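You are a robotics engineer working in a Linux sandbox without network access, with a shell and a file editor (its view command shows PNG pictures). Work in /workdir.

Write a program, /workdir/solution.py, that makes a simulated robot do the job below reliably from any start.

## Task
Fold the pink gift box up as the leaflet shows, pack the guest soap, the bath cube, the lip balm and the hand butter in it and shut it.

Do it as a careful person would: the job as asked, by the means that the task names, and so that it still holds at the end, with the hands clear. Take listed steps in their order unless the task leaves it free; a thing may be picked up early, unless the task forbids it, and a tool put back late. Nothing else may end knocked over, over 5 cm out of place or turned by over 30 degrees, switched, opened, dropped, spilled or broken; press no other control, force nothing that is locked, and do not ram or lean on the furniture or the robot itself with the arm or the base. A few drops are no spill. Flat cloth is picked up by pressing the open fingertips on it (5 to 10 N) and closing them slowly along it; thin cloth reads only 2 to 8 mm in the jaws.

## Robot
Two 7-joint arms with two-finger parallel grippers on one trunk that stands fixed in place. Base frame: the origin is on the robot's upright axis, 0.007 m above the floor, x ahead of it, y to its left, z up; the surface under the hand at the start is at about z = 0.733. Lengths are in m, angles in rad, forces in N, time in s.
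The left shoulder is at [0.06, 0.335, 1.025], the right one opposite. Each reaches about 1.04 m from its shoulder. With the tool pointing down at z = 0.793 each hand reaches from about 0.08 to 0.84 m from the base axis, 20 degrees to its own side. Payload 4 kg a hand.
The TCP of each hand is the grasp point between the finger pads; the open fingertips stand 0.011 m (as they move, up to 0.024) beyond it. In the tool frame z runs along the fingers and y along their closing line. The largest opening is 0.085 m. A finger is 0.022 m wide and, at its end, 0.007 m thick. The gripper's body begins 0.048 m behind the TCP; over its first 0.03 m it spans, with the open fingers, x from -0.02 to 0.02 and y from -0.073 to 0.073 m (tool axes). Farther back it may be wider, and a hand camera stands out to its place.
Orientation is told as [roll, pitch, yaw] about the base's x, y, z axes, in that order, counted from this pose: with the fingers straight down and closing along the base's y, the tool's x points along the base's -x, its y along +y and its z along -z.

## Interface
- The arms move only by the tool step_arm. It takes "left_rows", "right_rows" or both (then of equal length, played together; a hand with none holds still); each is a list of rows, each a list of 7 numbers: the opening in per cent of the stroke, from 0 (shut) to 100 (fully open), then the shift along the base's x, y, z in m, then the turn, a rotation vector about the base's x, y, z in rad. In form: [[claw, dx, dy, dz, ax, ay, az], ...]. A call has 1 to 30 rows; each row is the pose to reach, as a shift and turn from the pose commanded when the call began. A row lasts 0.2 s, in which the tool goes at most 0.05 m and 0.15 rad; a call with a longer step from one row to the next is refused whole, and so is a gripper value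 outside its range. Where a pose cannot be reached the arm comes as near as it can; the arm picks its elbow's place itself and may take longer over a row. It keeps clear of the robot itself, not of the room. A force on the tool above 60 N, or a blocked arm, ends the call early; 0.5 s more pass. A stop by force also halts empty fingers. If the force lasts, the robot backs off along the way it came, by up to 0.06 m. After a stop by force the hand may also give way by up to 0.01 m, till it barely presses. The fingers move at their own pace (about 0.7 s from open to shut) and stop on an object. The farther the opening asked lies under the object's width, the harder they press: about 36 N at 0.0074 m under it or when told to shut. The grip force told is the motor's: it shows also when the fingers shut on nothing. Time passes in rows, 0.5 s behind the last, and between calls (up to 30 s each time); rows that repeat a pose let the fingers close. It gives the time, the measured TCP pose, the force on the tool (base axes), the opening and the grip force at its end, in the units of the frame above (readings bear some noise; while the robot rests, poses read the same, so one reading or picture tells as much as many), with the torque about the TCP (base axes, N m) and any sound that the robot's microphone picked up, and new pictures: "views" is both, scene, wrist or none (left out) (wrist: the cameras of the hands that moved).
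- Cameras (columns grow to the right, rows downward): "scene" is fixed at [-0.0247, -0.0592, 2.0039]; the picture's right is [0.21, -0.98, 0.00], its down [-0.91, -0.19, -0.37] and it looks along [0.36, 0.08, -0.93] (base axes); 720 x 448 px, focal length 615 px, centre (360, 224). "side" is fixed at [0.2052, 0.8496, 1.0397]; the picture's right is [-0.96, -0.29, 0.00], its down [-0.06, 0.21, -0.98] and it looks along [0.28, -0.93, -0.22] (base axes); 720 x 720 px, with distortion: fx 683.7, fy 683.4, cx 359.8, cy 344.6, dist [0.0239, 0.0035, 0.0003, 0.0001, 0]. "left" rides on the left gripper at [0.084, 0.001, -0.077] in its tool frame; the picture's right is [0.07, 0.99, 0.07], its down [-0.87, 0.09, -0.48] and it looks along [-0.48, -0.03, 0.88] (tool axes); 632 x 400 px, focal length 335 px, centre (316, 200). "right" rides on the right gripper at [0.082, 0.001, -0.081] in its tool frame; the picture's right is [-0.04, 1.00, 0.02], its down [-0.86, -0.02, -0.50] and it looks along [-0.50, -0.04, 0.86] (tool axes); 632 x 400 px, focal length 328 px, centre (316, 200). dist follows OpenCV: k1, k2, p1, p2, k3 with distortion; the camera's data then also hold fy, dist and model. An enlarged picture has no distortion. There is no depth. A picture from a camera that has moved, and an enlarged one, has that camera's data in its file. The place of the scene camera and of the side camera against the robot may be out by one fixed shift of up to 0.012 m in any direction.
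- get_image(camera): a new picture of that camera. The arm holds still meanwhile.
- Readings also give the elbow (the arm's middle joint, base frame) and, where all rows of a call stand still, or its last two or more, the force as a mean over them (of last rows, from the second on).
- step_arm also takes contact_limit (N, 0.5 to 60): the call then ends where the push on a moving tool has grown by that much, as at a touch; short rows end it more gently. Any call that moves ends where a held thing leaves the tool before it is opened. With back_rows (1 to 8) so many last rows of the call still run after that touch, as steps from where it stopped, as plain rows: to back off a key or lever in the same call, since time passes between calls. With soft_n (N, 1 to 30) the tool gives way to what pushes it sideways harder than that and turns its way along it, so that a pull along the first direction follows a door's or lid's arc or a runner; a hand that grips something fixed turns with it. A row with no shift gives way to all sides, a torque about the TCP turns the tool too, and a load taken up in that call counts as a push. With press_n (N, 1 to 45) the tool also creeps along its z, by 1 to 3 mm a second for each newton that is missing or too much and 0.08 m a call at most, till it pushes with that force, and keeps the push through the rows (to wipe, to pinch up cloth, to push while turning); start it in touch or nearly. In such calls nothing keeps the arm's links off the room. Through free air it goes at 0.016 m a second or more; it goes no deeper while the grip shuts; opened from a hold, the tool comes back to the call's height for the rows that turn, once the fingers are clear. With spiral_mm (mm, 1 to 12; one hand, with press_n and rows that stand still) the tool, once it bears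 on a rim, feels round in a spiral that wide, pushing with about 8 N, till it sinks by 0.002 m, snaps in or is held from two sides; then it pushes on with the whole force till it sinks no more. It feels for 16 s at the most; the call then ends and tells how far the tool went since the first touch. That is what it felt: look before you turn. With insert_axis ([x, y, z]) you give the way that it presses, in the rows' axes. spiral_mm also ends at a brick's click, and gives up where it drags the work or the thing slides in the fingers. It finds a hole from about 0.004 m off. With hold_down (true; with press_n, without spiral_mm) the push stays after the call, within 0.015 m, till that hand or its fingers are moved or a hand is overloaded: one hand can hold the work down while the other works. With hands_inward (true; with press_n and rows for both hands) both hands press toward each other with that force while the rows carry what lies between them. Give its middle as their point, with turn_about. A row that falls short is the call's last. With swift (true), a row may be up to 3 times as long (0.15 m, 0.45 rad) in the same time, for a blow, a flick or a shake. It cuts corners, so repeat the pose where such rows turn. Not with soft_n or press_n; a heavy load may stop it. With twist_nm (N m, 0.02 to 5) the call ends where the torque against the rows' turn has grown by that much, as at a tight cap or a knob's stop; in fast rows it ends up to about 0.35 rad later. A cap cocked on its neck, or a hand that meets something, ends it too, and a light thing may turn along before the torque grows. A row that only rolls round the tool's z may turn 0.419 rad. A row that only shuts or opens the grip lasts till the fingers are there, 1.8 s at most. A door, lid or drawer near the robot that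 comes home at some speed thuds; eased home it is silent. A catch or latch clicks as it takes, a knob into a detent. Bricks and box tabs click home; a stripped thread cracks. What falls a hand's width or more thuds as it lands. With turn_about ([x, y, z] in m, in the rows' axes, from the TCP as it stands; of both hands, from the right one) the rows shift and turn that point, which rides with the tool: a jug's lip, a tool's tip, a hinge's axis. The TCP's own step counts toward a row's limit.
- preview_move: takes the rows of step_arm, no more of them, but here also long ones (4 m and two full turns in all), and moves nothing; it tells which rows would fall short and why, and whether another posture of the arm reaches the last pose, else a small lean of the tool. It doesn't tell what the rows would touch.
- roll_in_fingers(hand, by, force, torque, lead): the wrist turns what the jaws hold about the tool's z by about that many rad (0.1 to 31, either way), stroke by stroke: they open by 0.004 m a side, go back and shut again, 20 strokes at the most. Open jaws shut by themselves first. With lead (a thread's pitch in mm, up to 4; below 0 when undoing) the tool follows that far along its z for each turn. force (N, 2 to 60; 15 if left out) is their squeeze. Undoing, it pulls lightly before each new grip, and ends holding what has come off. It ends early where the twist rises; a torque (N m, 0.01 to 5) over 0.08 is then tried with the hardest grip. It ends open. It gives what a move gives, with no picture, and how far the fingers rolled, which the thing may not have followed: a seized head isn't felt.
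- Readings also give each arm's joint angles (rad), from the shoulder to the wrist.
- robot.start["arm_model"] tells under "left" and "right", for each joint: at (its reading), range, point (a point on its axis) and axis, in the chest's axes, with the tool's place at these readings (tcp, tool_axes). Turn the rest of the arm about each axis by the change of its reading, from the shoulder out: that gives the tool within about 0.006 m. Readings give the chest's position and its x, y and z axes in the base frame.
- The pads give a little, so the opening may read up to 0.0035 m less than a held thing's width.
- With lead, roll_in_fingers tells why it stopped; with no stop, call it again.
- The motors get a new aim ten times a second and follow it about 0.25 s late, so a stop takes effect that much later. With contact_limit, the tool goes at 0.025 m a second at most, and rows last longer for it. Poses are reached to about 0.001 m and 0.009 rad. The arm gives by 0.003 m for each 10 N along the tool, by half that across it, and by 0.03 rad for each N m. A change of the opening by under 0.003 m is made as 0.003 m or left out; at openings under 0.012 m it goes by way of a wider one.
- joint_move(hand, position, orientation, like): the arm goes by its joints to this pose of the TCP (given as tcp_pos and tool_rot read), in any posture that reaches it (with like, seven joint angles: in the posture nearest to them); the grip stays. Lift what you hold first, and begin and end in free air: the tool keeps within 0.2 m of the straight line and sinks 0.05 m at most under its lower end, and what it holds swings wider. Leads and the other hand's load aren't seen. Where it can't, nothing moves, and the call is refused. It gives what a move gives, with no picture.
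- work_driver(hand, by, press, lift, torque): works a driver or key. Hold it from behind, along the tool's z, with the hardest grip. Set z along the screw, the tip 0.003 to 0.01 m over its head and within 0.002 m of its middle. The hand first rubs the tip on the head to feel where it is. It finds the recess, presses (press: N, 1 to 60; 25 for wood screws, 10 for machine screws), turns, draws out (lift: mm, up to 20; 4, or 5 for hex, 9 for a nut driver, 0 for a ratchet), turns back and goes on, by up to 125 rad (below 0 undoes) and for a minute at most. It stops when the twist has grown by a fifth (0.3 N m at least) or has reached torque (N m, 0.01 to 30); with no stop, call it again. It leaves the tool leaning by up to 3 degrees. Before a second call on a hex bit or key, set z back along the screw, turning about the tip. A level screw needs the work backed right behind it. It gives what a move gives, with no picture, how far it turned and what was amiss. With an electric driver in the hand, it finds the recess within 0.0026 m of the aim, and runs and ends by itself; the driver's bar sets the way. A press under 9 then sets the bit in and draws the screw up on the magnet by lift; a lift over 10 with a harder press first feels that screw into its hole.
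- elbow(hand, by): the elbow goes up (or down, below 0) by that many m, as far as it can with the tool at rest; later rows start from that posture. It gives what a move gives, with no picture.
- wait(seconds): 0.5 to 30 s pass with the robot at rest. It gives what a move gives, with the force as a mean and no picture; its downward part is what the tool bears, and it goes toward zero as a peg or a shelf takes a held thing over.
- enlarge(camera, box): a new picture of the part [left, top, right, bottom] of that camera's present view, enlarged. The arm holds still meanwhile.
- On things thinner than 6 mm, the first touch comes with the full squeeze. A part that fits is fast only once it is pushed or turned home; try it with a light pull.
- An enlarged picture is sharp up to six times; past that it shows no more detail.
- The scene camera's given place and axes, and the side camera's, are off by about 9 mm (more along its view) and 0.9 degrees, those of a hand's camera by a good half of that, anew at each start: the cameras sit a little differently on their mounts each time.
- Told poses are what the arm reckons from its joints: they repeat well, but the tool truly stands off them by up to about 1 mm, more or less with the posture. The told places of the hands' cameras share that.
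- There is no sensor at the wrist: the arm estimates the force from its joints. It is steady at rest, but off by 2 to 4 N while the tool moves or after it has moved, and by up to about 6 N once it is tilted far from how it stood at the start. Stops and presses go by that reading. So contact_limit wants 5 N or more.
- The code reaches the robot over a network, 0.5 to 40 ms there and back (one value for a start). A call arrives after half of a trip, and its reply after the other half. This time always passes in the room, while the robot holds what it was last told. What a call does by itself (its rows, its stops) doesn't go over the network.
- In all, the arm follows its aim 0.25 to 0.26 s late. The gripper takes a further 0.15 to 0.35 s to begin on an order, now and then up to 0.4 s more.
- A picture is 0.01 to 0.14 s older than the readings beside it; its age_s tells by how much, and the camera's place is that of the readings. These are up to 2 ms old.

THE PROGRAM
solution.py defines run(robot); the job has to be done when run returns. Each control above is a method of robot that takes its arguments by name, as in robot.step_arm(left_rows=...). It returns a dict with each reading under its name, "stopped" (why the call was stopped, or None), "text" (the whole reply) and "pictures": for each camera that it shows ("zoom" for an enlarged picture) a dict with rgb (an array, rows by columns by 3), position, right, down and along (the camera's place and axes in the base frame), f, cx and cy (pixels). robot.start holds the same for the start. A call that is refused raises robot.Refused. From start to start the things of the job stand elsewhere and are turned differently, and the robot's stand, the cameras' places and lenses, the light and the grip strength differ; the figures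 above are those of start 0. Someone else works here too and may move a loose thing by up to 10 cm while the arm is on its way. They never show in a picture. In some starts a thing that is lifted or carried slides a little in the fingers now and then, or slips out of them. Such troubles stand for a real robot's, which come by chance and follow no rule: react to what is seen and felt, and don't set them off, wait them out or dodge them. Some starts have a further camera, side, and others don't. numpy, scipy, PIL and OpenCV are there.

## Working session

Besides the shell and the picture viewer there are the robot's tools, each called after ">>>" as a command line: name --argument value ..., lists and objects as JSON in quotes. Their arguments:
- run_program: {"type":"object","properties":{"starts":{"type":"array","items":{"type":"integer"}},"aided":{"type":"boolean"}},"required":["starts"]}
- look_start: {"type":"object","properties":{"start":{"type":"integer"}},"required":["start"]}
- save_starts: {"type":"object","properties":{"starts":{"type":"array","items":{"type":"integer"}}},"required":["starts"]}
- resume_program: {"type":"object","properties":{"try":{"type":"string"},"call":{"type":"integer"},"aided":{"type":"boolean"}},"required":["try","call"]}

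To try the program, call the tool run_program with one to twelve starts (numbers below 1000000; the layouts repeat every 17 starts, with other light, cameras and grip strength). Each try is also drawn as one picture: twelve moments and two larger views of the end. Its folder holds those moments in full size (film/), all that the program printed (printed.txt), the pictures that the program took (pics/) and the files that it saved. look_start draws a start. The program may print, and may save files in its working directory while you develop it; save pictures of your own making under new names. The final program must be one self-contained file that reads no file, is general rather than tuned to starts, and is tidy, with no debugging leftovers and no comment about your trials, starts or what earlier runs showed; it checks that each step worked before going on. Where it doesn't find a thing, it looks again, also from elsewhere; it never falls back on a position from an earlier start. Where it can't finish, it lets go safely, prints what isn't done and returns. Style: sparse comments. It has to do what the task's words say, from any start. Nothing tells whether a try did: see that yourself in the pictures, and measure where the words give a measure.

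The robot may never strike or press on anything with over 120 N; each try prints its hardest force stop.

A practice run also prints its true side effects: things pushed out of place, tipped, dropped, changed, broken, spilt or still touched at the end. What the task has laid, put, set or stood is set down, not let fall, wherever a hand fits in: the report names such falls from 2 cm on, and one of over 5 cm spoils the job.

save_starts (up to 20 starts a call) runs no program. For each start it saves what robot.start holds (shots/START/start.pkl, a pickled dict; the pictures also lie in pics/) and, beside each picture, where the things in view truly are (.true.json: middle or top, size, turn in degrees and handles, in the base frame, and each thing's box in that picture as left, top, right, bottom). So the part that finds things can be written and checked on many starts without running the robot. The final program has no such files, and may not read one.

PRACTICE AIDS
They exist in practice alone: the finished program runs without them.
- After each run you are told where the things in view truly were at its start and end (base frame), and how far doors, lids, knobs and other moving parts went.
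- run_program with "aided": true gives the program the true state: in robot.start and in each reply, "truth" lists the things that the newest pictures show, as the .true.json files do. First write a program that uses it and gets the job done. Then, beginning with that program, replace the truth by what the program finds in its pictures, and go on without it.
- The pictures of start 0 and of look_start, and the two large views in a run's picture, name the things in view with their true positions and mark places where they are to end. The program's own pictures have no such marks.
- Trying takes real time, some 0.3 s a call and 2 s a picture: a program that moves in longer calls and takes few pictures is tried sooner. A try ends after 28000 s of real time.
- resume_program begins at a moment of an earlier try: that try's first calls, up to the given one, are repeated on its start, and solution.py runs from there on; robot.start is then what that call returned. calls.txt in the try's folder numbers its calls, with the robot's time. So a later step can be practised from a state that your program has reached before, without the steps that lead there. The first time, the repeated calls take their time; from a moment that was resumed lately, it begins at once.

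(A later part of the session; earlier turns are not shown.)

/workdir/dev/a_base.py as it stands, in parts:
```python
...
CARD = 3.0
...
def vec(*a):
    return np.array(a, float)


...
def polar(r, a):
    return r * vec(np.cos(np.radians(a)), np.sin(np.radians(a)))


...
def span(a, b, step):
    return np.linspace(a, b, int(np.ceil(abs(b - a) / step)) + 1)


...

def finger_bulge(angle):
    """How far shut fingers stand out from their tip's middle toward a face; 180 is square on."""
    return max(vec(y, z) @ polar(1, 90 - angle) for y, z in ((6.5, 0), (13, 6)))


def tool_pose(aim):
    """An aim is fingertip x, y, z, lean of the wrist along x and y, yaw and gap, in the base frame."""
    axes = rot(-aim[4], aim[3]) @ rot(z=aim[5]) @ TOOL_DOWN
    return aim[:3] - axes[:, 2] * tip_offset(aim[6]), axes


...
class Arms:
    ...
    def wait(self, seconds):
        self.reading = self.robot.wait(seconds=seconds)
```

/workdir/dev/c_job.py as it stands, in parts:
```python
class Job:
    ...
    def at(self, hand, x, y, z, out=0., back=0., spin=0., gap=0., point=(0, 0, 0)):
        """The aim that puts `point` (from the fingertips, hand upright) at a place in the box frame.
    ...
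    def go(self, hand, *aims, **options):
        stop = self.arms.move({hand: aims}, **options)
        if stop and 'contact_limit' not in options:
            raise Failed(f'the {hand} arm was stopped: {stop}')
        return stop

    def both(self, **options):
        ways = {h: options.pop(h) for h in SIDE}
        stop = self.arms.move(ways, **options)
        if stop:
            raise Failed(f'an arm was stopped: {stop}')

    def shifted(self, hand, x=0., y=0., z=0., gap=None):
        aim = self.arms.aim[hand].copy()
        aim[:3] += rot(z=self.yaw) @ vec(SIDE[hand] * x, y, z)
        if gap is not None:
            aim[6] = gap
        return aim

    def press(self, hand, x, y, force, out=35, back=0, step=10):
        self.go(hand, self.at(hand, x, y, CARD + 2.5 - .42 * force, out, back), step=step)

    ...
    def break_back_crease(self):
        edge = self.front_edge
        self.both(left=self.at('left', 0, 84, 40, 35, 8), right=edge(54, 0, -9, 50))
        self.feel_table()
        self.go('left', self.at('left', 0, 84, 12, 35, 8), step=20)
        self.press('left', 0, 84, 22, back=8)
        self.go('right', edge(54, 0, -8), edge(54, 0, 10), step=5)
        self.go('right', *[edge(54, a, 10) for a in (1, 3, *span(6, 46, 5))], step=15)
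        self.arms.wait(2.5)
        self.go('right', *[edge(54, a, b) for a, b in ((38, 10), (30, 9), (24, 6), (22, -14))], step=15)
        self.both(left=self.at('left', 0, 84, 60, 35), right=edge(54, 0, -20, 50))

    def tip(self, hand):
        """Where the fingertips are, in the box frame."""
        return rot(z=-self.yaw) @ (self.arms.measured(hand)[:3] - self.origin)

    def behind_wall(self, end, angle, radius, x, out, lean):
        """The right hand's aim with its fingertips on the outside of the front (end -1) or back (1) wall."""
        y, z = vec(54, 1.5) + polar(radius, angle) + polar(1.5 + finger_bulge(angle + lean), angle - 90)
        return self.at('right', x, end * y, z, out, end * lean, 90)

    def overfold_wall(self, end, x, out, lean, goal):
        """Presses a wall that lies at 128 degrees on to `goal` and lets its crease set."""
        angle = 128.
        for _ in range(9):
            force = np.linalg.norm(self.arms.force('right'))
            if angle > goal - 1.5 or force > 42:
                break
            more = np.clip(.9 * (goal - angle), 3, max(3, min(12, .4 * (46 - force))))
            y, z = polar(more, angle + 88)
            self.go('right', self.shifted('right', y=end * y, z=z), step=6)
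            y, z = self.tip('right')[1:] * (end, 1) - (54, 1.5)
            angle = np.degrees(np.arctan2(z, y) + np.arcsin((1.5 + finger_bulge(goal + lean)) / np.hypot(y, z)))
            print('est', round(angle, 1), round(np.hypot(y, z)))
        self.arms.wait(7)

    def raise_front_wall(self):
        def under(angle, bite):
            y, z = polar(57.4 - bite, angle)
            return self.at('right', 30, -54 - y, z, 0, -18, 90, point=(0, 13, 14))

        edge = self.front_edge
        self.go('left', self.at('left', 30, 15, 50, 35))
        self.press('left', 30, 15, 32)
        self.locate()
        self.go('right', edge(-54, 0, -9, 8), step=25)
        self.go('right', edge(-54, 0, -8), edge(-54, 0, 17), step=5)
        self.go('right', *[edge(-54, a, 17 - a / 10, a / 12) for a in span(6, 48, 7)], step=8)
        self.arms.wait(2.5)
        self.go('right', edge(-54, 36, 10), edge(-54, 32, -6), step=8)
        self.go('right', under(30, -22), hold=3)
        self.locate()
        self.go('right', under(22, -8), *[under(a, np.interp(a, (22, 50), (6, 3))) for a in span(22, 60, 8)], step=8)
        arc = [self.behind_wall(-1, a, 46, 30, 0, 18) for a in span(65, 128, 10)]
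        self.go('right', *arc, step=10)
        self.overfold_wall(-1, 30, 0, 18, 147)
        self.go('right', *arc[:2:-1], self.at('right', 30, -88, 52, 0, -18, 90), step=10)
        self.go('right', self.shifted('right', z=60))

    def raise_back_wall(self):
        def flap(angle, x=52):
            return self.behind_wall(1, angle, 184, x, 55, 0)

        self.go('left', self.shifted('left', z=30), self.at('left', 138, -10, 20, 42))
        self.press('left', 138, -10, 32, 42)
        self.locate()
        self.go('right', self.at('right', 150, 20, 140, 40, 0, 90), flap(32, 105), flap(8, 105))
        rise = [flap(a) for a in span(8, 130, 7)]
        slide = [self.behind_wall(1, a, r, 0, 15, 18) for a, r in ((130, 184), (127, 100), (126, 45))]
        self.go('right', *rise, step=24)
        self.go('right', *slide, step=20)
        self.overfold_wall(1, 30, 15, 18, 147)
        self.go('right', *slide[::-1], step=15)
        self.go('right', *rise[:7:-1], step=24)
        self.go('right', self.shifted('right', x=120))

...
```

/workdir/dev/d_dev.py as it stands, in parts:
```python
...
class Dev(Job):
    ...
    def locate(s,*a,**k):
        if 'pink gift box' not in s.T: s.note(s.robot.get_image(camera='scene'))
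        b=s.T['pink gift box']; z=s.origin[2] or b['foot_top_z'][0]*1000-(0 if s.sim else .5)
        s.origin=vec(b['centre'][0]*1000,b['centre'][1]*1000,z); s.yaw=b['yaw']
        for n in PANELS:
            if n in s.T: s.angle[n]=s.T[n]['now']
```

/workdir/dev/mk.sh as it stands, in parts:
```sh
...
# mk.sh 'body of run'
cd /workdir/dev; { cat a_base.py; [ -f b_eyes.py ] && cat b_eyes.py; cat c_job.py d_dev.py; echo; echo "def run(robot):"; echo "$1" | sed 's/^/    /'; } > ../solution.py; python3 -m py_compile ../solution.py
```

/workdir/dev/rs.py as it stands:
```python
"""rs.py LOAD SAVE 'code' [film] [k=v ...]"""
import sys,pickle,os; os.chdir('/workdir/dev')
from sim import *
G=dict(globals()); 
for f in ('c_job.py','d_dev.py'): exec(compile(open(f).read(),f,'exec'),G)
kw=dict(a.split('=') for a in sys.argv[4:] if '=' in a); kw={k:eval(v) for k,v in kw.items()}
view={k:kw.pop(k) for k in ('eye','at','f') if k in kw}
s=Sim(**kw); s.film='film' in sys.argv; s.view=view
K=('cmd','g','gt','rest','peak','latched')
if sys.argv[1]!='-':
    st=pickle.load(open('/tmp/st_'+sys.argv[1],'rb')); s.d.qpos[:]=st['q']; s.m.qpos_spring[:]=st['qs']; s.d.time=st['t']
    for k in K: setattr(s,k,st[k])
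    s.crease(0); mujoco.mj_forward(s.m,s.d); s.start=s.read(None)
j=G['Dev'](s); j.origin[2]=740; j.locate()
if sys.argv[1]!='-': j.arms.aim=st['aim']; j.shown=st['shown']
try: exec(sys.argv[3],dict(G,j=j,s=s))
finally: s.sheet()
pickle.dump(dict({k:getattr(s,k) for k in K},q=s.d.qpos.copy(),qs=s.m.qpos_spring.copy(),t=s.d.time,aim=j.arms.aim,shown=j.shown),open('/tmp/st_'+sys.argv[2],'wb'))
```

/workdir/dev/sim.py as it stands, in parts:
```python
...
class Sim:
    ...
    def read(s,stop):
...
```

```bash
cd /workdir/dev; python3 - <<'E'
s=open('c_job.py').read()
s=s.replace("""        self.both(left=self.at('left', 0, 84, 60, 35), right=edge(54, 0, -20, 50))\n""","")
a=s.index("        edge = self.front_edge\n        self.go('left', self.at('left', 30, 15"); b=s.index("        arc = [self.behind_wall(-1")
s=s[:a]+'''        self.go('right', self.at('right', 30, -122, 60, 0, -18, 90), hold=3)
        self.go('right', self.at('right', 30, -128, 8, 0, -18, 90), under(24, 6), step=15)
        self.go('left', self.at('left', 0, 84, 35, 35), self.at('left', 30, 15, 35, 35), step=25)
        self.press('left', 30, 15, 30, step=6)
        self.go('right', *[under(a, np.interp(a, (24, 50), (7, 4))) for a in span(24, 60, 8)], step=8)
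        self.locate()
'''+s[b:]
a=s.index("        angle = 128.\n"); b=s.index("    def raise_front_wall")
s=s[:a]+'''        angle = 128.
        for _ in range(20):
            force = np.linalg.norm(self.arms.force('right'))
            y, z = polar(np.clip(min(.9 * (goal - angle), .6 * (30 - force)), 0, 12), angle + 88)
            self.go('right', self.shifted('right', y=end * y, z=z), step=6)
            y, z = self.tip('right')[1:] * (end, 1) - (54, 1.5)
            angle = np.degrees(np.arctan2(z, y) + np.arcsin((1.5 + finger_bulge(goal + lean)) / np.hypot(y, z)))
            print('est', round(angle, 1), round(np.hypot(y, z)), end=' ')
            if angle > goal - 1:
                break
        self.go('right', self.behind_wall(end, goal + 5, np.hypot(y, z), x, out, lean))
        self.arms.wait(7)

'''+s[b:]
s=s.replace("self.overfold_wall(1, 30, 15, 18, 147)","self.overfold_wall(1, 0, 15, 18, 149)")
open('c_job.py','w').write(s)
E
python3 rs.py - a 'j.verbose=0;j.break_back_crease();j.verbose=1; j.raise_front_wall()' mu=.5 | head -7;python3 rs.py - b 'j.verbose=0;j.break_back_crease(); j.raise_front_wall(); j.raise_back_wall()' >/dev/null;  python3 rs.py b c 'j.go("left",j.shifted("left",z=70)); j.go("right",j.at("right",180,-40,150,30)); j.pinch_front_wall("left"); j.fold_front_ear("right"); j.fold_back_ear("right")' film eye=330,-260,330 at=40,0,60
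```

```text
table 0.009010418625871264 0.0
14.9 t_wall box[0 4 19 0 20] | Lpad/bw:30
16.6 t_wall Re[0 -7 1]F[0 -8 3] box[0 5 19 0 20] | Lpad/bw:30 Rknu/fw:9
18.3 t_wall box[-0 12 18 1 19] | Rknu/fw:9 Lpad/bw:22
20.5 t_wall Le[0 0 14]F[0 0 35] box[0 10 0 2 0] | Rknu/fw:0 Lpad/f:36 Rbak/fw:3
22.2 t_wall box[0 10 0 2 0] | Lpad/f:40
24.5 t_wall | Lpad/f:43
59.1 odule> | Lpad/low:13 Lbak/lwt:7 Lbak/liw:1
61.8 odule> | 
64.5 t_wall | 
65.8 t_wall | 
67.3 t_wall Lgap2.3 fw=90 bw=74 | Lpad/fw:118
68.0 t_wall Le[-0 0 2]F[-0 0 4] Lgap2.4 | Lpad/fw:108
69.3 nt_ear | Lpad/fw:107
73.6 nt_ear rfe=167 | Lpad/fw:119 Rbak/rfe:4
74.2 nt_ear | Lpad/fw:70 Rbak/rfe:1
76.4 nt_ear rfe=99 | Lpad/fw:88 Rbak/rfe:1
77.3 nt_ear | Lpad/fw:70
79.6 ck_ear | Lpad/fw:70
81.3 ck_ear bw=91 rbe=69 | Lpad/fw:137 Rbak/rbe:3 Rpad/rbe:2 rbe/row:2
83.6 ck_ear bw=73 rbe=158 | Lpad/fw:94 Rbak/rbe:4 rbe/row:3 Rpad/rbe:2
84.2 ck_ear | Lpad/fw:93 Rpad/rbe:2
86.5 ck_ear rbe=94 | Lpad/fw:90 Rpad/rbe:1 Rbak/rbe:1
87.4 ck_ear | Lpad/fw:72
```

```bash
cd /workdir/dev; python3 - <<'E'
s=open('c_job.py').read()
a=s.index("    def behind_wall"); b=s.index("    def raise_back_wall")
s=s[:a]+'''    def behind_wall(self, end, angle, radius, x, out, lean):
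        """The right hand's aim with its fingertips on the outside of the front (end -1) or back (1) wall."""
        y, z = vec(54, 1.5) + polar(radius, angle) + polar(finger_standoff(end, angle + lean), angle - 90)
        return self.at('right', x, end * y, z, out, end * lean, 90 if end > 0 else 180)

    def overfold_wall(self, end, x, out, lean, goal):
        """Presses a wall that lies at 128 degrees on to `goal` and lets its crease set."""
        angle = 128.
        for _ in range(20):
            force = np.linalg.norm(self.arms.force('right'))
            y, z = polar(np.clip(min(.9 * (goal - angle), .6 * (30 - force)), 0, 12), angle + 88)
            self.go('right', self.shifted('right', y=end * y, z=z), step=6)
            y, z = self.tip('right')[1:] * (end, 1) - (54, 1.5)
            radius = np.hypot(y, z)
            angle = np.degrees(np.arctan2(z, y) + np.arcsin(finger_standoff(end, goal + lean) / radius))
            print('est', round(angle, 1), round(radius), end=' ')
            if angle > goal - 1:
                break
        self.go('right', self.behind_wall(end, goal + 5, radius, x, out, lean))
        self.arms.wait(7)

    def raise_front_wall(self):
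        def under(angle, bite):
            y, z = polar(57.4 - bite, angle)
            return self.at('right', 30, -54 - y, z, 0, -22, 180, point=(0, 11, 12))

        self.go('right', self.at('right', 30, -125, 60, 0, -15, 180))
        self.go('right', under(24, -18), under(22, 8), step=15)
        self.go('left', self.at('left', 0, 84, 35, 35), self.at('left', 30, 15, 35, 35), step=25)
        self.press('left', 30, 15, 28, step=6)
        self.go('right', *[under(a, np.interp(a, (22, 50), (10, 6))) for a in span(22, 60, 8)], step=8)
        self.locate()
        arc = [self.behind_wall(-1, a, 46, 30, 0, 22) for a in span(65, 128, 10)]
        self.go('right', *arc, step=10)
        self.overfold_wall(-1, 30, 0, 22, 148)
        self.go('right', *arc[:2:-1], self.at('right', 30, -88, 52, 0, -18, 180), step=10)
        self.go('right', self.shifted('right', z=60))

'''+s[b:]
open('c_job.py','w').write(s)
s=open('a_base.py').read()
a=s.index("def finger_bulge"); b=s.index("def tool_pose")
s=s[:a]+'''def finger_standoff(end, angle):
    """From the middle of the shut fingertips to the middle of a wall they touch; 180 is square on."""
    corners = ((6.5, 0), (13, 6)) if end > 0 else ((11, 0),)
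    return CARD / 2 + max(corner @ polar(1, 90 - angle) for corner in np.array(corners))


'''+s[b:]
open('a_base.py','w').write(s)
E
python3 rs.py - a 'j.verbose=0;j.break_back_crease();j.verbose=1; j.raise_front_wall()' mu=.5 | head -7; python3 rs.py c d 'j.fold_side("right")' film eye=230,-400,200 at=90,0,60
```

```text
table 0.009010418625871264 0.0
16.1 t_wall box[0 4 19 0 20] | Lpad/bw:30
17.6 t_wall box[0 4 19 0 20] | Lpad/bw:30 Rpad/table:4
19.4 t_wall box[0 4 18 0 20] | Rpad/table:3 Lpad/bw:22
21.3 t_wall Le[0 0 13]F[0 0 33] box[1 3 0 1 0] fw=25 | Rpad/table:7 Lpad/f:34 Rpad/fw:0 Rbak/fw:6
23.0 t_wall Re[-0 -3 -1]F[-0 -3 -1] box[1 3 0 1 0] fw=56 | Rpad/table:7 Lpad/f:35 Rbak/fw:6
25.3 t_wall Re[-0 -3 1]F[-1 -4 3] fw=125 lfe=-2 rfe=-2 | Lpad/f:36 Rbak/fw:4 Rpad/fw:5 lfe/low:8 rfe/row:8
88.5 d_side Lgap2.4 box[1 -0 13 0 5] fw=88 lwt=2 liw=2 | Lpad/fw:70 lbe/low:1
89.6 d_side box[-1 -0 13 0 5] row=2 | Lpad/fw:71 lbe/low:1 Rbak/riw:4
90.3 d_side Lgap2.4 fw=90 row=10 rwt=6 riw=5 | Lpad/fw:72 lbe/low:1 Rbak/riw:2
92.0 d_side row=41 | Lpad/fw:75 Rbak/riw:1
93.3 d_side box[-0 -0 2 0 1] | Lpad/fw:75 Rbak/riw:2 lbe/low:0
95.2 d_side box[-0 -0 2 0 1] lwt=0 row=83 | Lpad/fw:86 lbe/low:3 Rbak/riw:2
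96.7 d_side row=90 rwt=43 riw=10 | Lpad/fw:79 lbe/low:1 Rbak/riw:1 Rpad/riw:3 rfe/row:3
97.6 d_side Re[-0 0 2]F[-0 0 5] row=87 rwt=84 riw=12 | Lpad/fw:70 rfe/row:1 Rpad/riw:6 rbe/rwt:4 rbe/riw:3
98.7 d_side Re[-0 0 2]F[-0 0 5] row=90 rwt=80 riw=54 | Lpad/fw:73 rbe/rwt:8 rbe/riw:11 Rpad/riw:6 rfe/row:1
99.8 d_side rfe=95 rbe=89 row=88 riw=71 | Lpad/fw:74 rbe/rwt:9 rbe/riw:6 Rpad/riw:4 rbe/row:1 rfe/riw:0
101.5 d_side Re[0 -0 2]F[0 -0 5] Rgap8.8 rfe=90 bw=77 row=90 rwt=90 riw=91 | Lpad/fw:73 rbe/rwt:60 rbe/riw:7 Rpad/row:36 Rpad/riw:42 rfe/riw:6 rfe/row:1 rbe/row:1  click
102.8 d_side | Lpad/fw:70 rfe/row:0 rfe/riw:2 rbe/row:0 rbe/rwt:12 rbe/riw:2 Rpad/row:35 Rpad/riw:35
103.7 d_side | Lpad/fw:70 rbe/rwt:5
```

View /tmp/m.png

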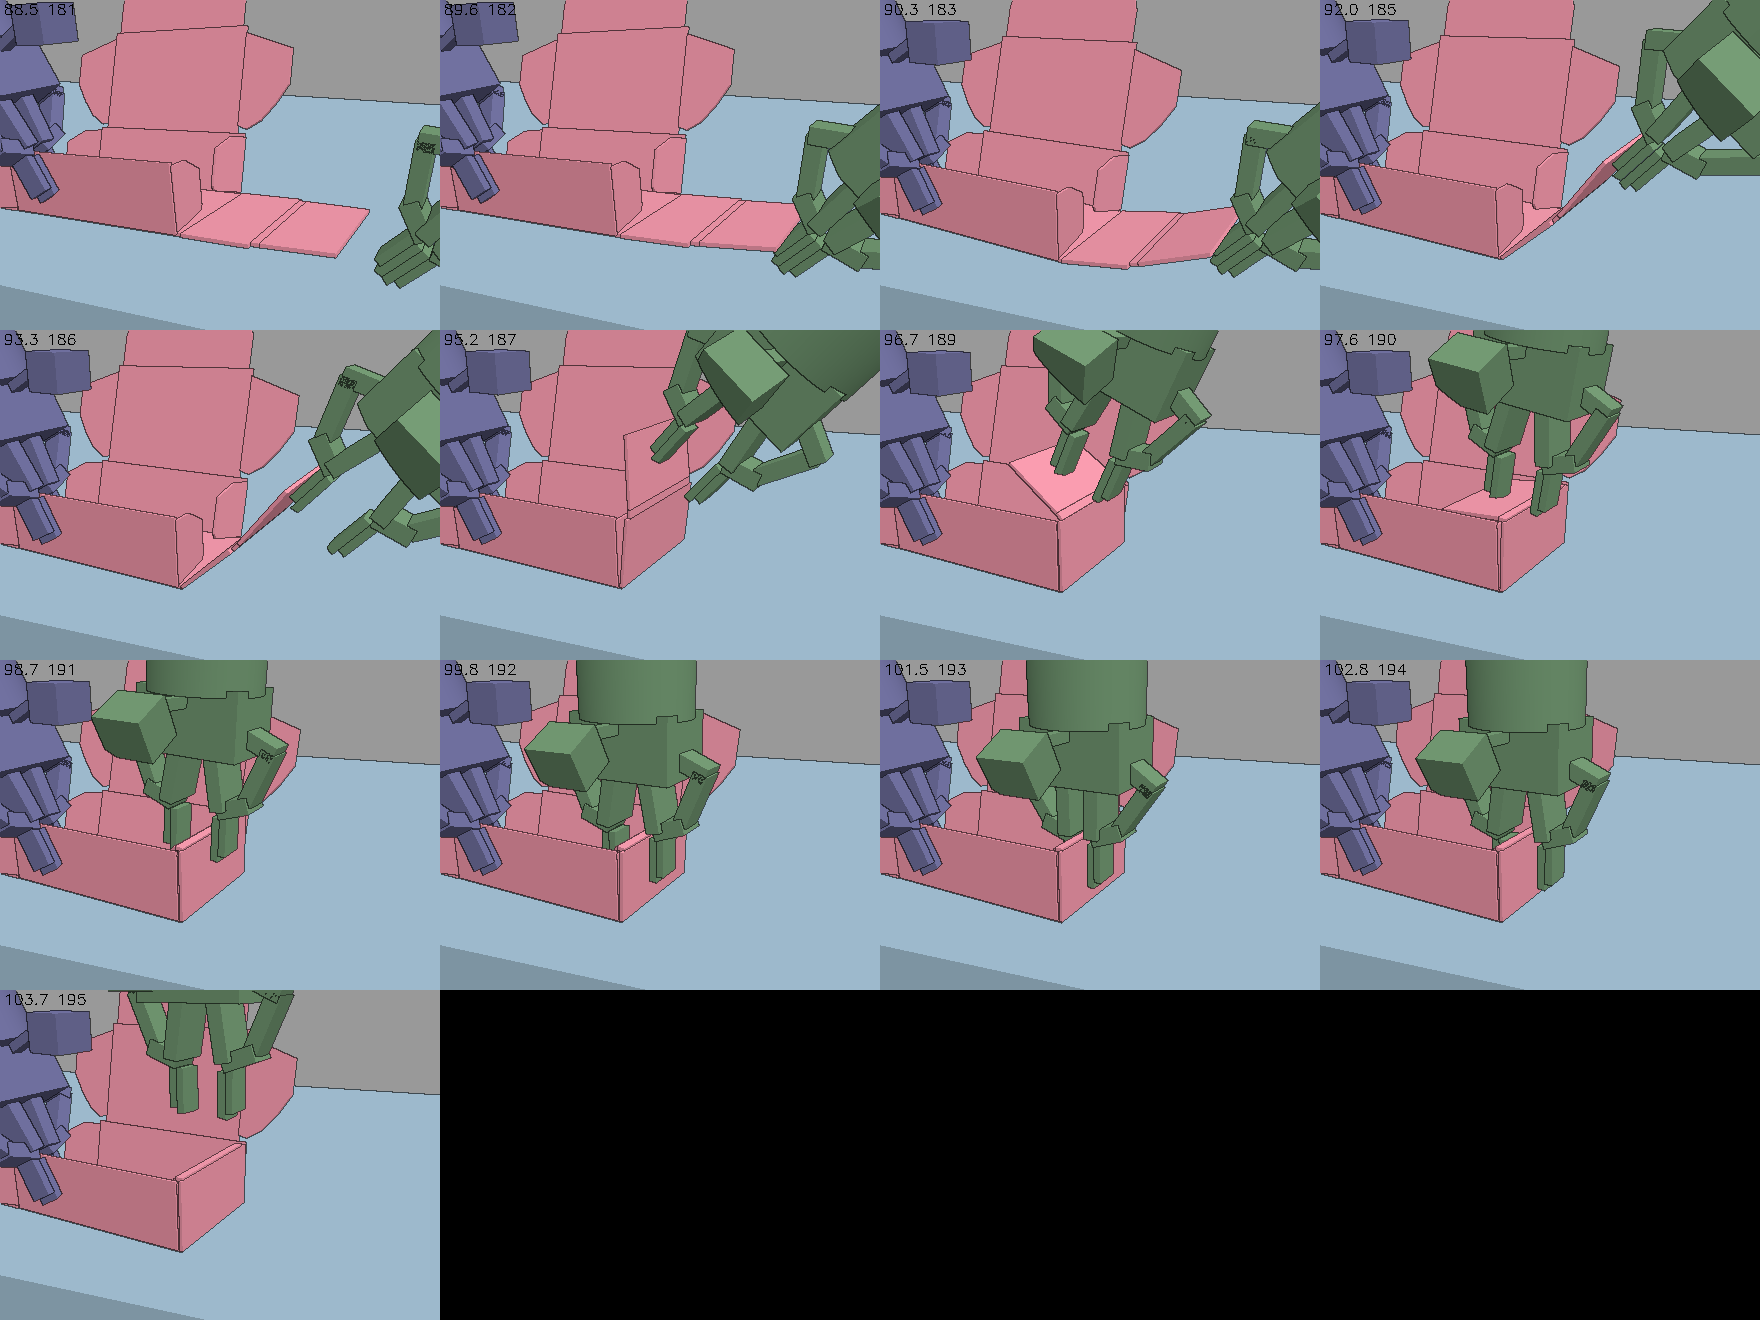

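```bash
cd /workdir && ls dev && cat dev/a_base.py && cat dev/c_job.py && cat dev/d_dev.py && cat dev/mk.sh
```

```text
a_base.py
c_job.py
d_dev.py
e1.py
e2.py
e3.py
geo.py
last.sh
lay.py
lib0.py
mk.sh
mont.py
out.sh
rs.py
sim.py
util.py
"""Folds the pink gift box, packs the four gifts and shuts the lid.

Lengths are in mm and angles in degrees. The box frame has its origin on the table under the
middle of the box's floor, x along the box to the right, y toward the lid and z up.
"""
import cv2
import numpy as np
from scipy.spatial.transform import Rotation

SIDE = {'left': -1, 'right': 1}
OTHER = {'left': 'right', 'right': 'left'}
TOOL_DOWN = np.diag([-1., 1., -1.])
CARD = 3.0


class Failed(Exception):
    pass


def vec(*a):
    return np.array(a, float)


def rot(x=0., y=0., z=0.):
    return cv2.Rodrigues(np.radians(vec(x, y, z)))[0]


def polar(r, a):
    return r * vec(np.cos(np.radians(a)), np.sin(np.radians(a)))


def wrap(a, period=360):
    return (a + period / 2) % period - period / 2


def span(a, b, step):
    return np.linspace(a, b, int(np.ceil(abs(b - a) / step)) + 1)


def make_panels():
    """name: (parent, point on the crease, axis of the crease, outline on the flat blank)"""
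    def whole(half):
        return half + [(-x, y) for x, y in half[::-1]]

    panels = {
        'floor': (None, (0, 0), (0, 0), whole([(90.8, -54), (90.8, 54)])),
        'front wall': ('floor', (0, -54), (-1, 0), whole([(4, -101.7), (9, -106), (10.5, -111.4),
                                                          (87.5, -111.4), (87.5, -54)])),
        'back wall': ('floor', (0, 54), (1, 0), whole([(87.5, 54), (87.5, 112)])),
        'lid': ('back wall', (0, 112), (1, 0), whole([(79.5, 112), (79.5, 216.3)])),
        'tuck flap': ('lid', (0, 216.3), (1, 0), whole([(74.5, 216.3), (74.5, 247), (72, 257),
                                                        (63.5, 265.5), (53, 268)])),
    }
    ear = [(87.5, 56.5), (133, 56.5), (136.5, 60.5), (136.5, 93), (112, 106.5), (87.5, 109)]
    wing = [(79.5, 114), (88, 115.7), (103, 125), (116, 140.5), (128, 159.5), (128, 193), (79.5, 209.5)]
    for side, s in SIDE.items():
        for name, parent, at, outline in (
                ('front ear', 'front wall', 87.5, [(x, -y) for x, y in ear[::-1]]),
                ('back ear', 'back wall', 87.5, ear),
                ('lid wing', 'lid', 79.5, wing),
                ('outer wall', 'floor', 90.8, [(90.8, -55), (148.7, -55.3), (148.7, 55.3), (90.8, 55)]),
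                ('wall top', side + ' outer wall', 148.7, [(148.7, -51), (155.5, -51), (155.5, 51), (148.7, 51)]),
                ('inner wall', side + ' wall top', 155.5, [(155.5, -51), (210.7, -48), (210.7, 48), (155.5, 51)])):
            panels[f'{side} {name}'] = (parent, (s * at, 0), (0, -s), [(s * x, y) for x, y in outline[::s]])
    return panels


PANELS = make_panels()


def tip_offset(gap):
    """How far the fingertips stand beyond the TCP at this opening."""
    return np.sqrt(57.5 ** 2 - (gap / 2 - 5.7) ** 2) - 33


def finger_standoff(end, angle):
    """From the middle of the shut fingertips to the middle of a wall they touch; 180 is square on."""
    corners = ((6.5, 0), (13, 6)) if end > 0 else ((11, 0),)
    return CARD / 2 + max(corner @ polar(1, 90 - angle) for corner in np.array(corners))


def tool_pose(aim):
    """An aim is fingertip x, y, z, lean of the wrist along x and y, yaw and gap, in the base frame."""
    axes = rot(-aim[4], aim[3]) @ rot(z=aim[5]) @ TOOL_DOWN
    return aim[:3] - axes[:, 2] * tip_offset(aim[6]), axes


def turn_between(a, b):
    return Rotation.from_matrix(b @ a.T).as_rotvec()


class Arms:
    def __init__(self, robot):
        self.robot = robot
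        self.reading = robot.start
        self.aim = {h: self.measured(h) for h in SIDE}

    def measured(self, hand):
        turn = Rotation.from_euler('xyz', self.reading[hand + '_tool_rot']).as_matrix()
        up = turn[:, 2]
        lean = up[:2] * np.degrees(np.arccos(np.clip(up[2], -1, 1))) / max(np.hypot(*up[:2]), 1e-9)
        flat = rot(lean[1], -lean[0]) @ turn
        middle = -SIDE[hand] * 90
        yaw = middle + wrap(np.degrees(np.arctan2(flat[1, 0], flat[0, 0])) - middle)
        gap = min(self.gap(hand), 85)
        tip = 1000 * vec(*self.reading[hand + '_tcp_pos']) - up * tip_offset(gap)
        return np.r_[tip, lean, yaw, gap]

    def gap(self, hand):
        return max(0., 1000 * self.reading[hand + '_finger_gap'])

    def force(self, hand):
        return vec(*self.reading[hand + '_wrist_force'])

    def move(self, ways, step=45., hold=0, **options):
        """Leads each hand through its list of aims, at most `step` mm a row."""
        ways = {h: list(np.reshape(w, (-1, 7))) for h, w in ways.items()}
        now = {h: self.aim[h] for h in ways}
        rows = []
        for i in range(max(map(len, ways.values()))):
            goal = {h: w[min(i, len(w) - 1)] for h, w in ways.items()}
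            count = 1
            for h in ways:
                shift, turn = np.linalg.norm((goal[h] - now[h])[:6].reshape(2, 3), axis=1)
                reach = abs(tip_offset(goal[h][6]) - tip_offset(now[h][6]))
                count = max(count, shift / step, turn / 8.3, (shift + reach + .45 * turn) / 49)
            count = int(np.ceil(count - 1e-6))
            rows += [{h: now[h] + (goal[h] - now[h]) * k / count for h in ways} | {'gap': goal}
                     for k in range(1, count + 1)]
            now = goal
        rows += rows[-1:] * hold
        for first in range(0, len(rows), 30):
            part = rows[first:first + 30]
            call = {}
            for h in ways:
                place, axes = tool_pose(self.aim[h])
                call[h + '_rows'] = [np.r_[row['gap'][h][6] / .85, (tool_pose(row[h])[0] - place) / 1000,
                                           turn_between(axes, tool_pose(row[h])[1])].tolist() for row in part]
            self.reading = self.robot.step_arm(**call, **options)
            for h in ways:
                self.aim[h] = part[-1][h].copy()
            stop = self.reading['stopped'] or ('out of reach' if 'out of reach' in self.reading['text'] else None)
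            if stop:
                for h in ways:
                    self.aim[h][:6] = self.measured(h)[:6]
                return stop
        return None

    def wait(self, seconds):
        self.reading = self.robot.wait(seconds=seconds)


class Job:
    def __init__(self, robot):
        self.robot = robot
        self.arms = Arms(robot)
        self.origin = np.zeros(3)
        self.yaw = -90.
        self.angle = dict.fromkeys(PANELS, 0.)

    def at(self, hand, x, y, z, out=0., back=0., spin=0., gap=0., point=(0, 0, 0)):
        """The aim that puts `point` (from the fingertips, hand upright) at a place in the box frame.

        x and the lean `out` count toward the hand's own side; `spin` turns its camera inward.
        """
        s = SIDE[hand]
        tip = vec(s * x, y, z) - rot(-back, s * out) @ (vec(*point) * (s, 1, 1))
        frame = rot(z=self.yaw)
        lean = frame @ vec(s * out, back, 0)
        return np.r_[self.origin + frame @ tip, lean[:2], self.yaw + 90 - s * spin, gap]

    def go(self, hand, *aims, **options):
        stop = self.arms.move({hand: aims}, **options)
        if stop and 'contact_limit' not in options:
            raise Failed(f'the {hand} arm was stopped: {stop}')
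        return stop

    def both(self, **options):
        ways = {h: options.pop(h) for h in SIDE}
        stop = self.arms.move(ways, **options)
        if stop:
            raise Failed(f'an arm was stopped: {stop}')

    def shifted(self, hand, x=0., y=0., z=0., gap=None):
        aim = self.arms.aim[hand].copy()
        aim[:3] += rot(z=self.yaw) @ vec(SIDE[hand] * x, y, z)
        if gap is not None:
            aim[6] = gap
        return aim

    def press(self, hand, x, y, force, out=35, back=0, step=10):
        self.go(hand, self.at(hand, x, y, CARD + 2.5 - .42 * force, out, back), step=step)

    def drag_blank(self, place, yaw):
        """Slides the flat blank with a fingertip of each hand."""
        def tips(z):
            return {h: self.at(h, 120, 0, z, 20, 15) for h in SIDE}

        self.both(**tips(60))
        self.both(**tips(12), step=25)
        self.both(**tips(-1.), step=6)
        origin, start = self.origin.copy(), self.yaw
        way = []
        for part in np.linspace(0, 1, 7)[1:]:
            self.origin[:2] = origin[:2] + min(1, 2 * part) * (place - origin[:2])
            self.yaw = start + part * (yaw - start)
            way.append(tips(-1.))
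        self.both(**{h: [w[h] for w in way] for h in SIDE}, step=15)
        self.both(**tips(60))

    def front_edge(self, crease, angle, bite, above=0.):
        """The right hand's aim with the inner edge of a pad against the blank's front edge."""
        y, z = polar(111.4 + crease - bite, angle)
        return self.at('right', 30, crease - y, z + above - .3, 0, -7, 90, 30, point=(0, -15, 0))

    def feel_table(self):
        self.go('right', self.front_edge(54, 0, -9, 10), step=25)
        if not self.go('right', self.front_edge(54, 0, -9, -12), step=2.5, contact_limit=6):
            raise Failed('the table was not felt where the cameras show it')
        push = max(0., self.arms.force('right')[2] - 2)
        print('table', self.tip('right')[2] - 2.6, push)
        self.origin[2] += self.tip('right')[2] - 2.6

    def break_back_crease(self):
        edge = self.front_edge
        self.both(left=self.at('left', 0, 84, 40, 35, 8), right=edge(54, 0, -9, 50))
        self.feel_table()
        self.go('left', self.at('left', 0, 84, 12, 35, 8), step=20)
        self.press('left', 0, 84, 22, back=8)
        self.go('right', edge(54, 0, -8), edge(54, 0, 10), step=5)
        self.go('right', *[edge(54, a, 10) for a in (1, 3, *span(6, 46, 5))], step=15)
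        self.arms.wait(2.5)
        self.go('right', *[edge(54, a, b) for a, b in ((38, 10), (30, 9), (24, 6), (22, -14))], step=15)

    def tip(self, hand):
        """Where the fingertips are, in the box frame."""
        return rot(z=-self.yaw) @ (self.arms.measured(hand)[:3] - self.origin)

    def behind_wall(self, end, angle, radius, x, out, lean):
        """The right hand's aim with its fingertips on the outside of the front (end -1) or back (1) wall."""
        y, z = vec(54, 1.5) + polar(radius, angle) + polar(finger_standoff(end, angle + lean), angle - 90)
        return self.at('right', x, end * y, z, out, end * lean, 90 if end > 0 else 180)

    def overfold_wall(self, end, x, out, lean, goal):
        """Presses a wall that lies at 128 degrees on to `goal` and lets its crease set."""
        angle = 128.
        for _ in range(20):
            force = np.linalg.norm(self.arms.force('right'))
            y, z = polar(np.clip(min(.9 * (goal - angle), .6 * (30 - force)), 0, 12), angle + 88)
            self.go('right', self.shifted('right', y=end * y, z=z), step=6)
            y, z = self.tip('right')[1:] * (end, 1) - (54, 1.5)
            radius = np.hypot(y, z)
            angle = np.degrees(np.arctan2(z, y) + np.arcsin(finger_standoff(end, goal + lean) / radius))
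            print('est', round(angle, 1), round(radius), end=' ')
            if angle > goal - 1:
                break
        self.go('right', self.behind_wall(end, goal + 5, radius, x, out, lean))
        self.arms.wait(7)

    def raise_front_wall(self):
        def under(angle, bite):
            y, z = polar(57.4 - bite, angle)
            return self.at('right', 30, -54 - y, z, 0, -22, 180, point=(0, 11, 12))

        self.go('right', self.at('right', 30, -125, 60, 0, -15, 180))
        self.go('right', under(24, -18), under(22, 8), step=15)
        self.go('left', self.at('left', 0, 84, 35, 35), self.at('left', 30, 15, 35, 35), step=25)
        self.press('left', 30, 15, 28, step=6)
        self.go('right', *[under(a, np.interp(a, (22, 50), (10, 6))) for a in span(22, 60, 8)], step=8)
        self.locate()
        arc = [self.behind_wall(-1, a, 46, 30, 0, 22) for a in span(65, 128, 10)]
        self.go('right', *arc, step=10)
        self.overfold_wall(-1, 30, 0, 22, 148)
        self.go('right', *arc[:2:-1], self.at('right', 30, -88, 52, 0, -18, 180), step=10)
        self.go('right', self.shifted('right', z=60))

    def raise_back_wall(self):
        def flap(angle, x=52):
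            return self.behind_wall(1, angle, 184, x, 55, 0)

        self.go('left', self.shifted('left', z=30), self.at('left', 138, -10, 20, 42))
        self.press('left', 138, -10, 32, 42)
        self.locate()
        self.go('right', self.at('right', 150, 20, 140, 40, 0, 90), flap(32, 105), flap(8, 105))
        rise = [flap(a) for a in span(8, 130, 7)]
        slide = [self.behind_wall(1, a, r, 0, 15, 18) for a, r in ((130, 184), (127, 100), (126, 45))]
        self.go('right', *rise, step=24)
        self.go('right', *slide, step=20)
        self.overfold_wall(1, 0, 15, 18, 149)
        self.go('right', *slide[::-1], step=15)
        self.go('right', *rise[:7:-1], step=24)
        self.go('right', self.shifted('right', x=120))

    def pinch_front_wall(self, hand):
        self.locate()
        y = -54 - 35 / np.tan(np.radians(self.angle['front wall']))
        self.go(hand, self.at(hand, 75, y, 85, 28, 0, 90, 36), hold=1)
        self.go(hand, self.at(hand, 40, y, 22, 28, 0, 90, 36), step=20)
        self.go(hand, self.at(hand, 40, -54, 22, 28, 0, 90, 0), hold=4)
        self.go(hand, self.shifted(hand, z=-2))
        self.locate()

    def fold_front_ear(self, hand):
        def round_crease(angle):
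            x, y = vec(87.5, -54) + polar(40, angle)
            return self.at(hand, x, y, 22, 8)

        arc = [round_crease(a) for a in span(-65, 148, 15)]
        self.go(hand, self.at(hand, 130, -80, 100, 8), arc[0] + vec(0, 0, 50, 0, 0, 0, 0))
        self.go(hand, *arc, step=15)
        self.arms.wait(6)
        self.go(hand, *arc[:7:-1], step=15)
        self.go(hand, self.shifted(hand, x=15, z=60))

    def fold_back_ear(self, hand):
        self.go(hand, self.at(hand, 175, 30, 50, 48), self.at(hand, 165, 100, 25, 48), self.at(hand, 120, 100, 14, 48))
        self.go(hand, self.at(hand, 120, 45, 14, 48), self.at(hand, 108, 22, 14, 48, -8), step=15)
        arc = [self.at(hand, *(vec(87.5, 54) + polar(38, -a)), 16, out, -14)
               for a, out in ((70, 40), (90, 25), (110, 15), (130, 10), (148, 10))]
        self.go(hand, *arc, step=12)
        self.arms.wait(6)
        self.go(hand, *arc[::-1], self.at(hand, 120, 15, 16, 40, -14), step=15)
        self.go(hand, self.at(hand, 190, 0, 60, 40))

    def fold_side(self, hand):
        holder = OTHER[hand]
        grip = self.arms.aim[holder].copy()

        def finger(place, out, gap):
            return self.at(hand, place[0], -6, place[1], out, 0, 0, gap, point=(-gap / 2 - 8, 0, 0))

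        self.both(**{hand: [finger((235, 40), 42, 0), finger((230, 13), 42, 0)], holder: self.at(holder, 40, -54, 32, 33, 0, 90)})
        self.go(hand, finger((196, 13), 42, 0), step=15)
        self.go(holder, grip)
        foot = vec(90.8, 1.5)
        self.go(hand, *[finger(foot + polar(103, a), 42, 0) for a in span(10, 45, 8)], step=15)
        self.go(hand, finger(foot + polar(100, 45), 42, 32), hold=3)
        self.go(hand, *[finger(foot + polar(100, a), 42, 32) for a in span(45, 88, 8)], step=15)
        top = vec(87, 59.4)
        self.go(hand, *[finger(top + polar(r, a), out, 32) for a, r, out in ((105, 41, 36), (120, 39, 30), (140, 37, 24))], step=10)
        self.go(hand, *[finger(top + polar(r, a), out, 32) for a, r, out in ((160, 34, 16), (180, 32, 10))], step=10)
        self.go(hand, finger((55, 40), 3, 32), step=8)
        self.go(hand, finger((55, 20), 0, 32), step=8)
        self.go(hand, self.at(hand, 87, -6, 14), hold=5)
        self.go(hand, self.at(hand, 87, -6, 16, gap=30), hold=3)
        self.go(hand, self.at(hand, 87, -6, 100, gap=30))

import time
def fm(v): return '['+' '.join('%.0f'%x for x in v)+']'
def short(n): return ''.join('G' if w=='wing' else w[0] for w in n.split())
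class Dev(Job):
    verbose=True
    def __init__(s,robot):
        Job.__init__(s,robot); s.T={}; s.shown={}; s.note(robot.start); s.sim=type(robot).__name__=='Sim'
        mv,wt=s.arms.move,s.arms.wait
        def move(ways,*a,**k):
            r=mv(ways,*a,**k); s.log(ways); return r
        def wait(t): wt(t); s.log({})
        s.arms.move,s.arms.wait=move,wait
    def note(s,r):
        for t in r.get('truth') or []: s.T[t['name'].replace('pink gift box ','')]=t
    def log(s,hs):
        import sys
        r=s.arms.reading; s.note(r); B=rot(z=s.yaw).T; o=[]
        f=sys._getframe(2)
        while f.f_code.co_name in ('go','both','press'): f=f.f_back
        for h in hs:
            e=B@(s.arms.measured(h)-s.arms.aim[h])[:3]; F=B@s.arms.force(h); ea=(s.arms.measured(h)-s.arms.aim[h])[3:6]
            if abs(e).max()>1.7 or abs(F).max()>3.5: o.append(f'{h[0].upper()}e{fm(e)}F{fm(F)}')
            if abs(ea).max()>2.5: o.append(f'{h[0].upper()}rot{fm(ea)}')
            if abs(s.arms.gap(h)-s.arms.aim[h][6])>1.5: o.append(f'{h[0].upper()}gap{s.arms.gap(h):.1f}')
        b=s.T.get('pink gift box')
        if b:
            v=np.r_[B@(vec(*b['centre'])*1000-s.origin)-(0,0,1.5),b['yaw']-s.yaw,b['tilt']]
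            if abs(v).max()>1.6: o.append('box'+fm(v))
        for n,t in s.T.items():
            if 'now' in t and abs(t['now']-s.shown.get(n,0))>1.4: s.shown[n]=t['now']; o.append('%s=%.0f'%(short(n),t['now']))
        if s.sim:
            o.append('| '+' '.join('%s:%.0f'%kv for kv in s.robot.cont.items() if kv[1]>.15)); s.robot.cont={}
            if s.robot.film: s.robot.snap('%s %d'%(r['t'],f.f_lineno),**s.robot.view)
        o+=[l[:160] for l in r['text'].split('\n') if l and not l.startswith(('t:','left_','right_','chest','left joints allow','right joints allow'))]
        if s.verbose and o: print(r['t'],f.f_code.co_name[-6:],*o)
    def locate(s,*a,**k):
        if 'pink gift box' not in s.T: s.note(s.robot.get_image(camera='scene'))
        b=s.T['pink gift box']; z=s.origin[2] or b['foot_top_z'][0]*1000-(0 if s.sim else .5)
        s.origin=vec(b['centre'][0]*1000,b['centre'][1]*1000,z); s.yaw=b['yaw']
        for n in PANELS:
            if n in s.T: s.angle[n]=s.T[n]['now']
#!/bin/bash
# mk.sh 'body of run'
cd /workdir/dev; { cat a_base.py; [ -f b_eyes.py ] && cat b_eyes.py; cat c_job.py d_dev.py; echo; echo "def run(robot):"; echo "$1" | sed 's/^/    /'; } > ../solution.py; python3 -m py_compile ../solution.py
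```

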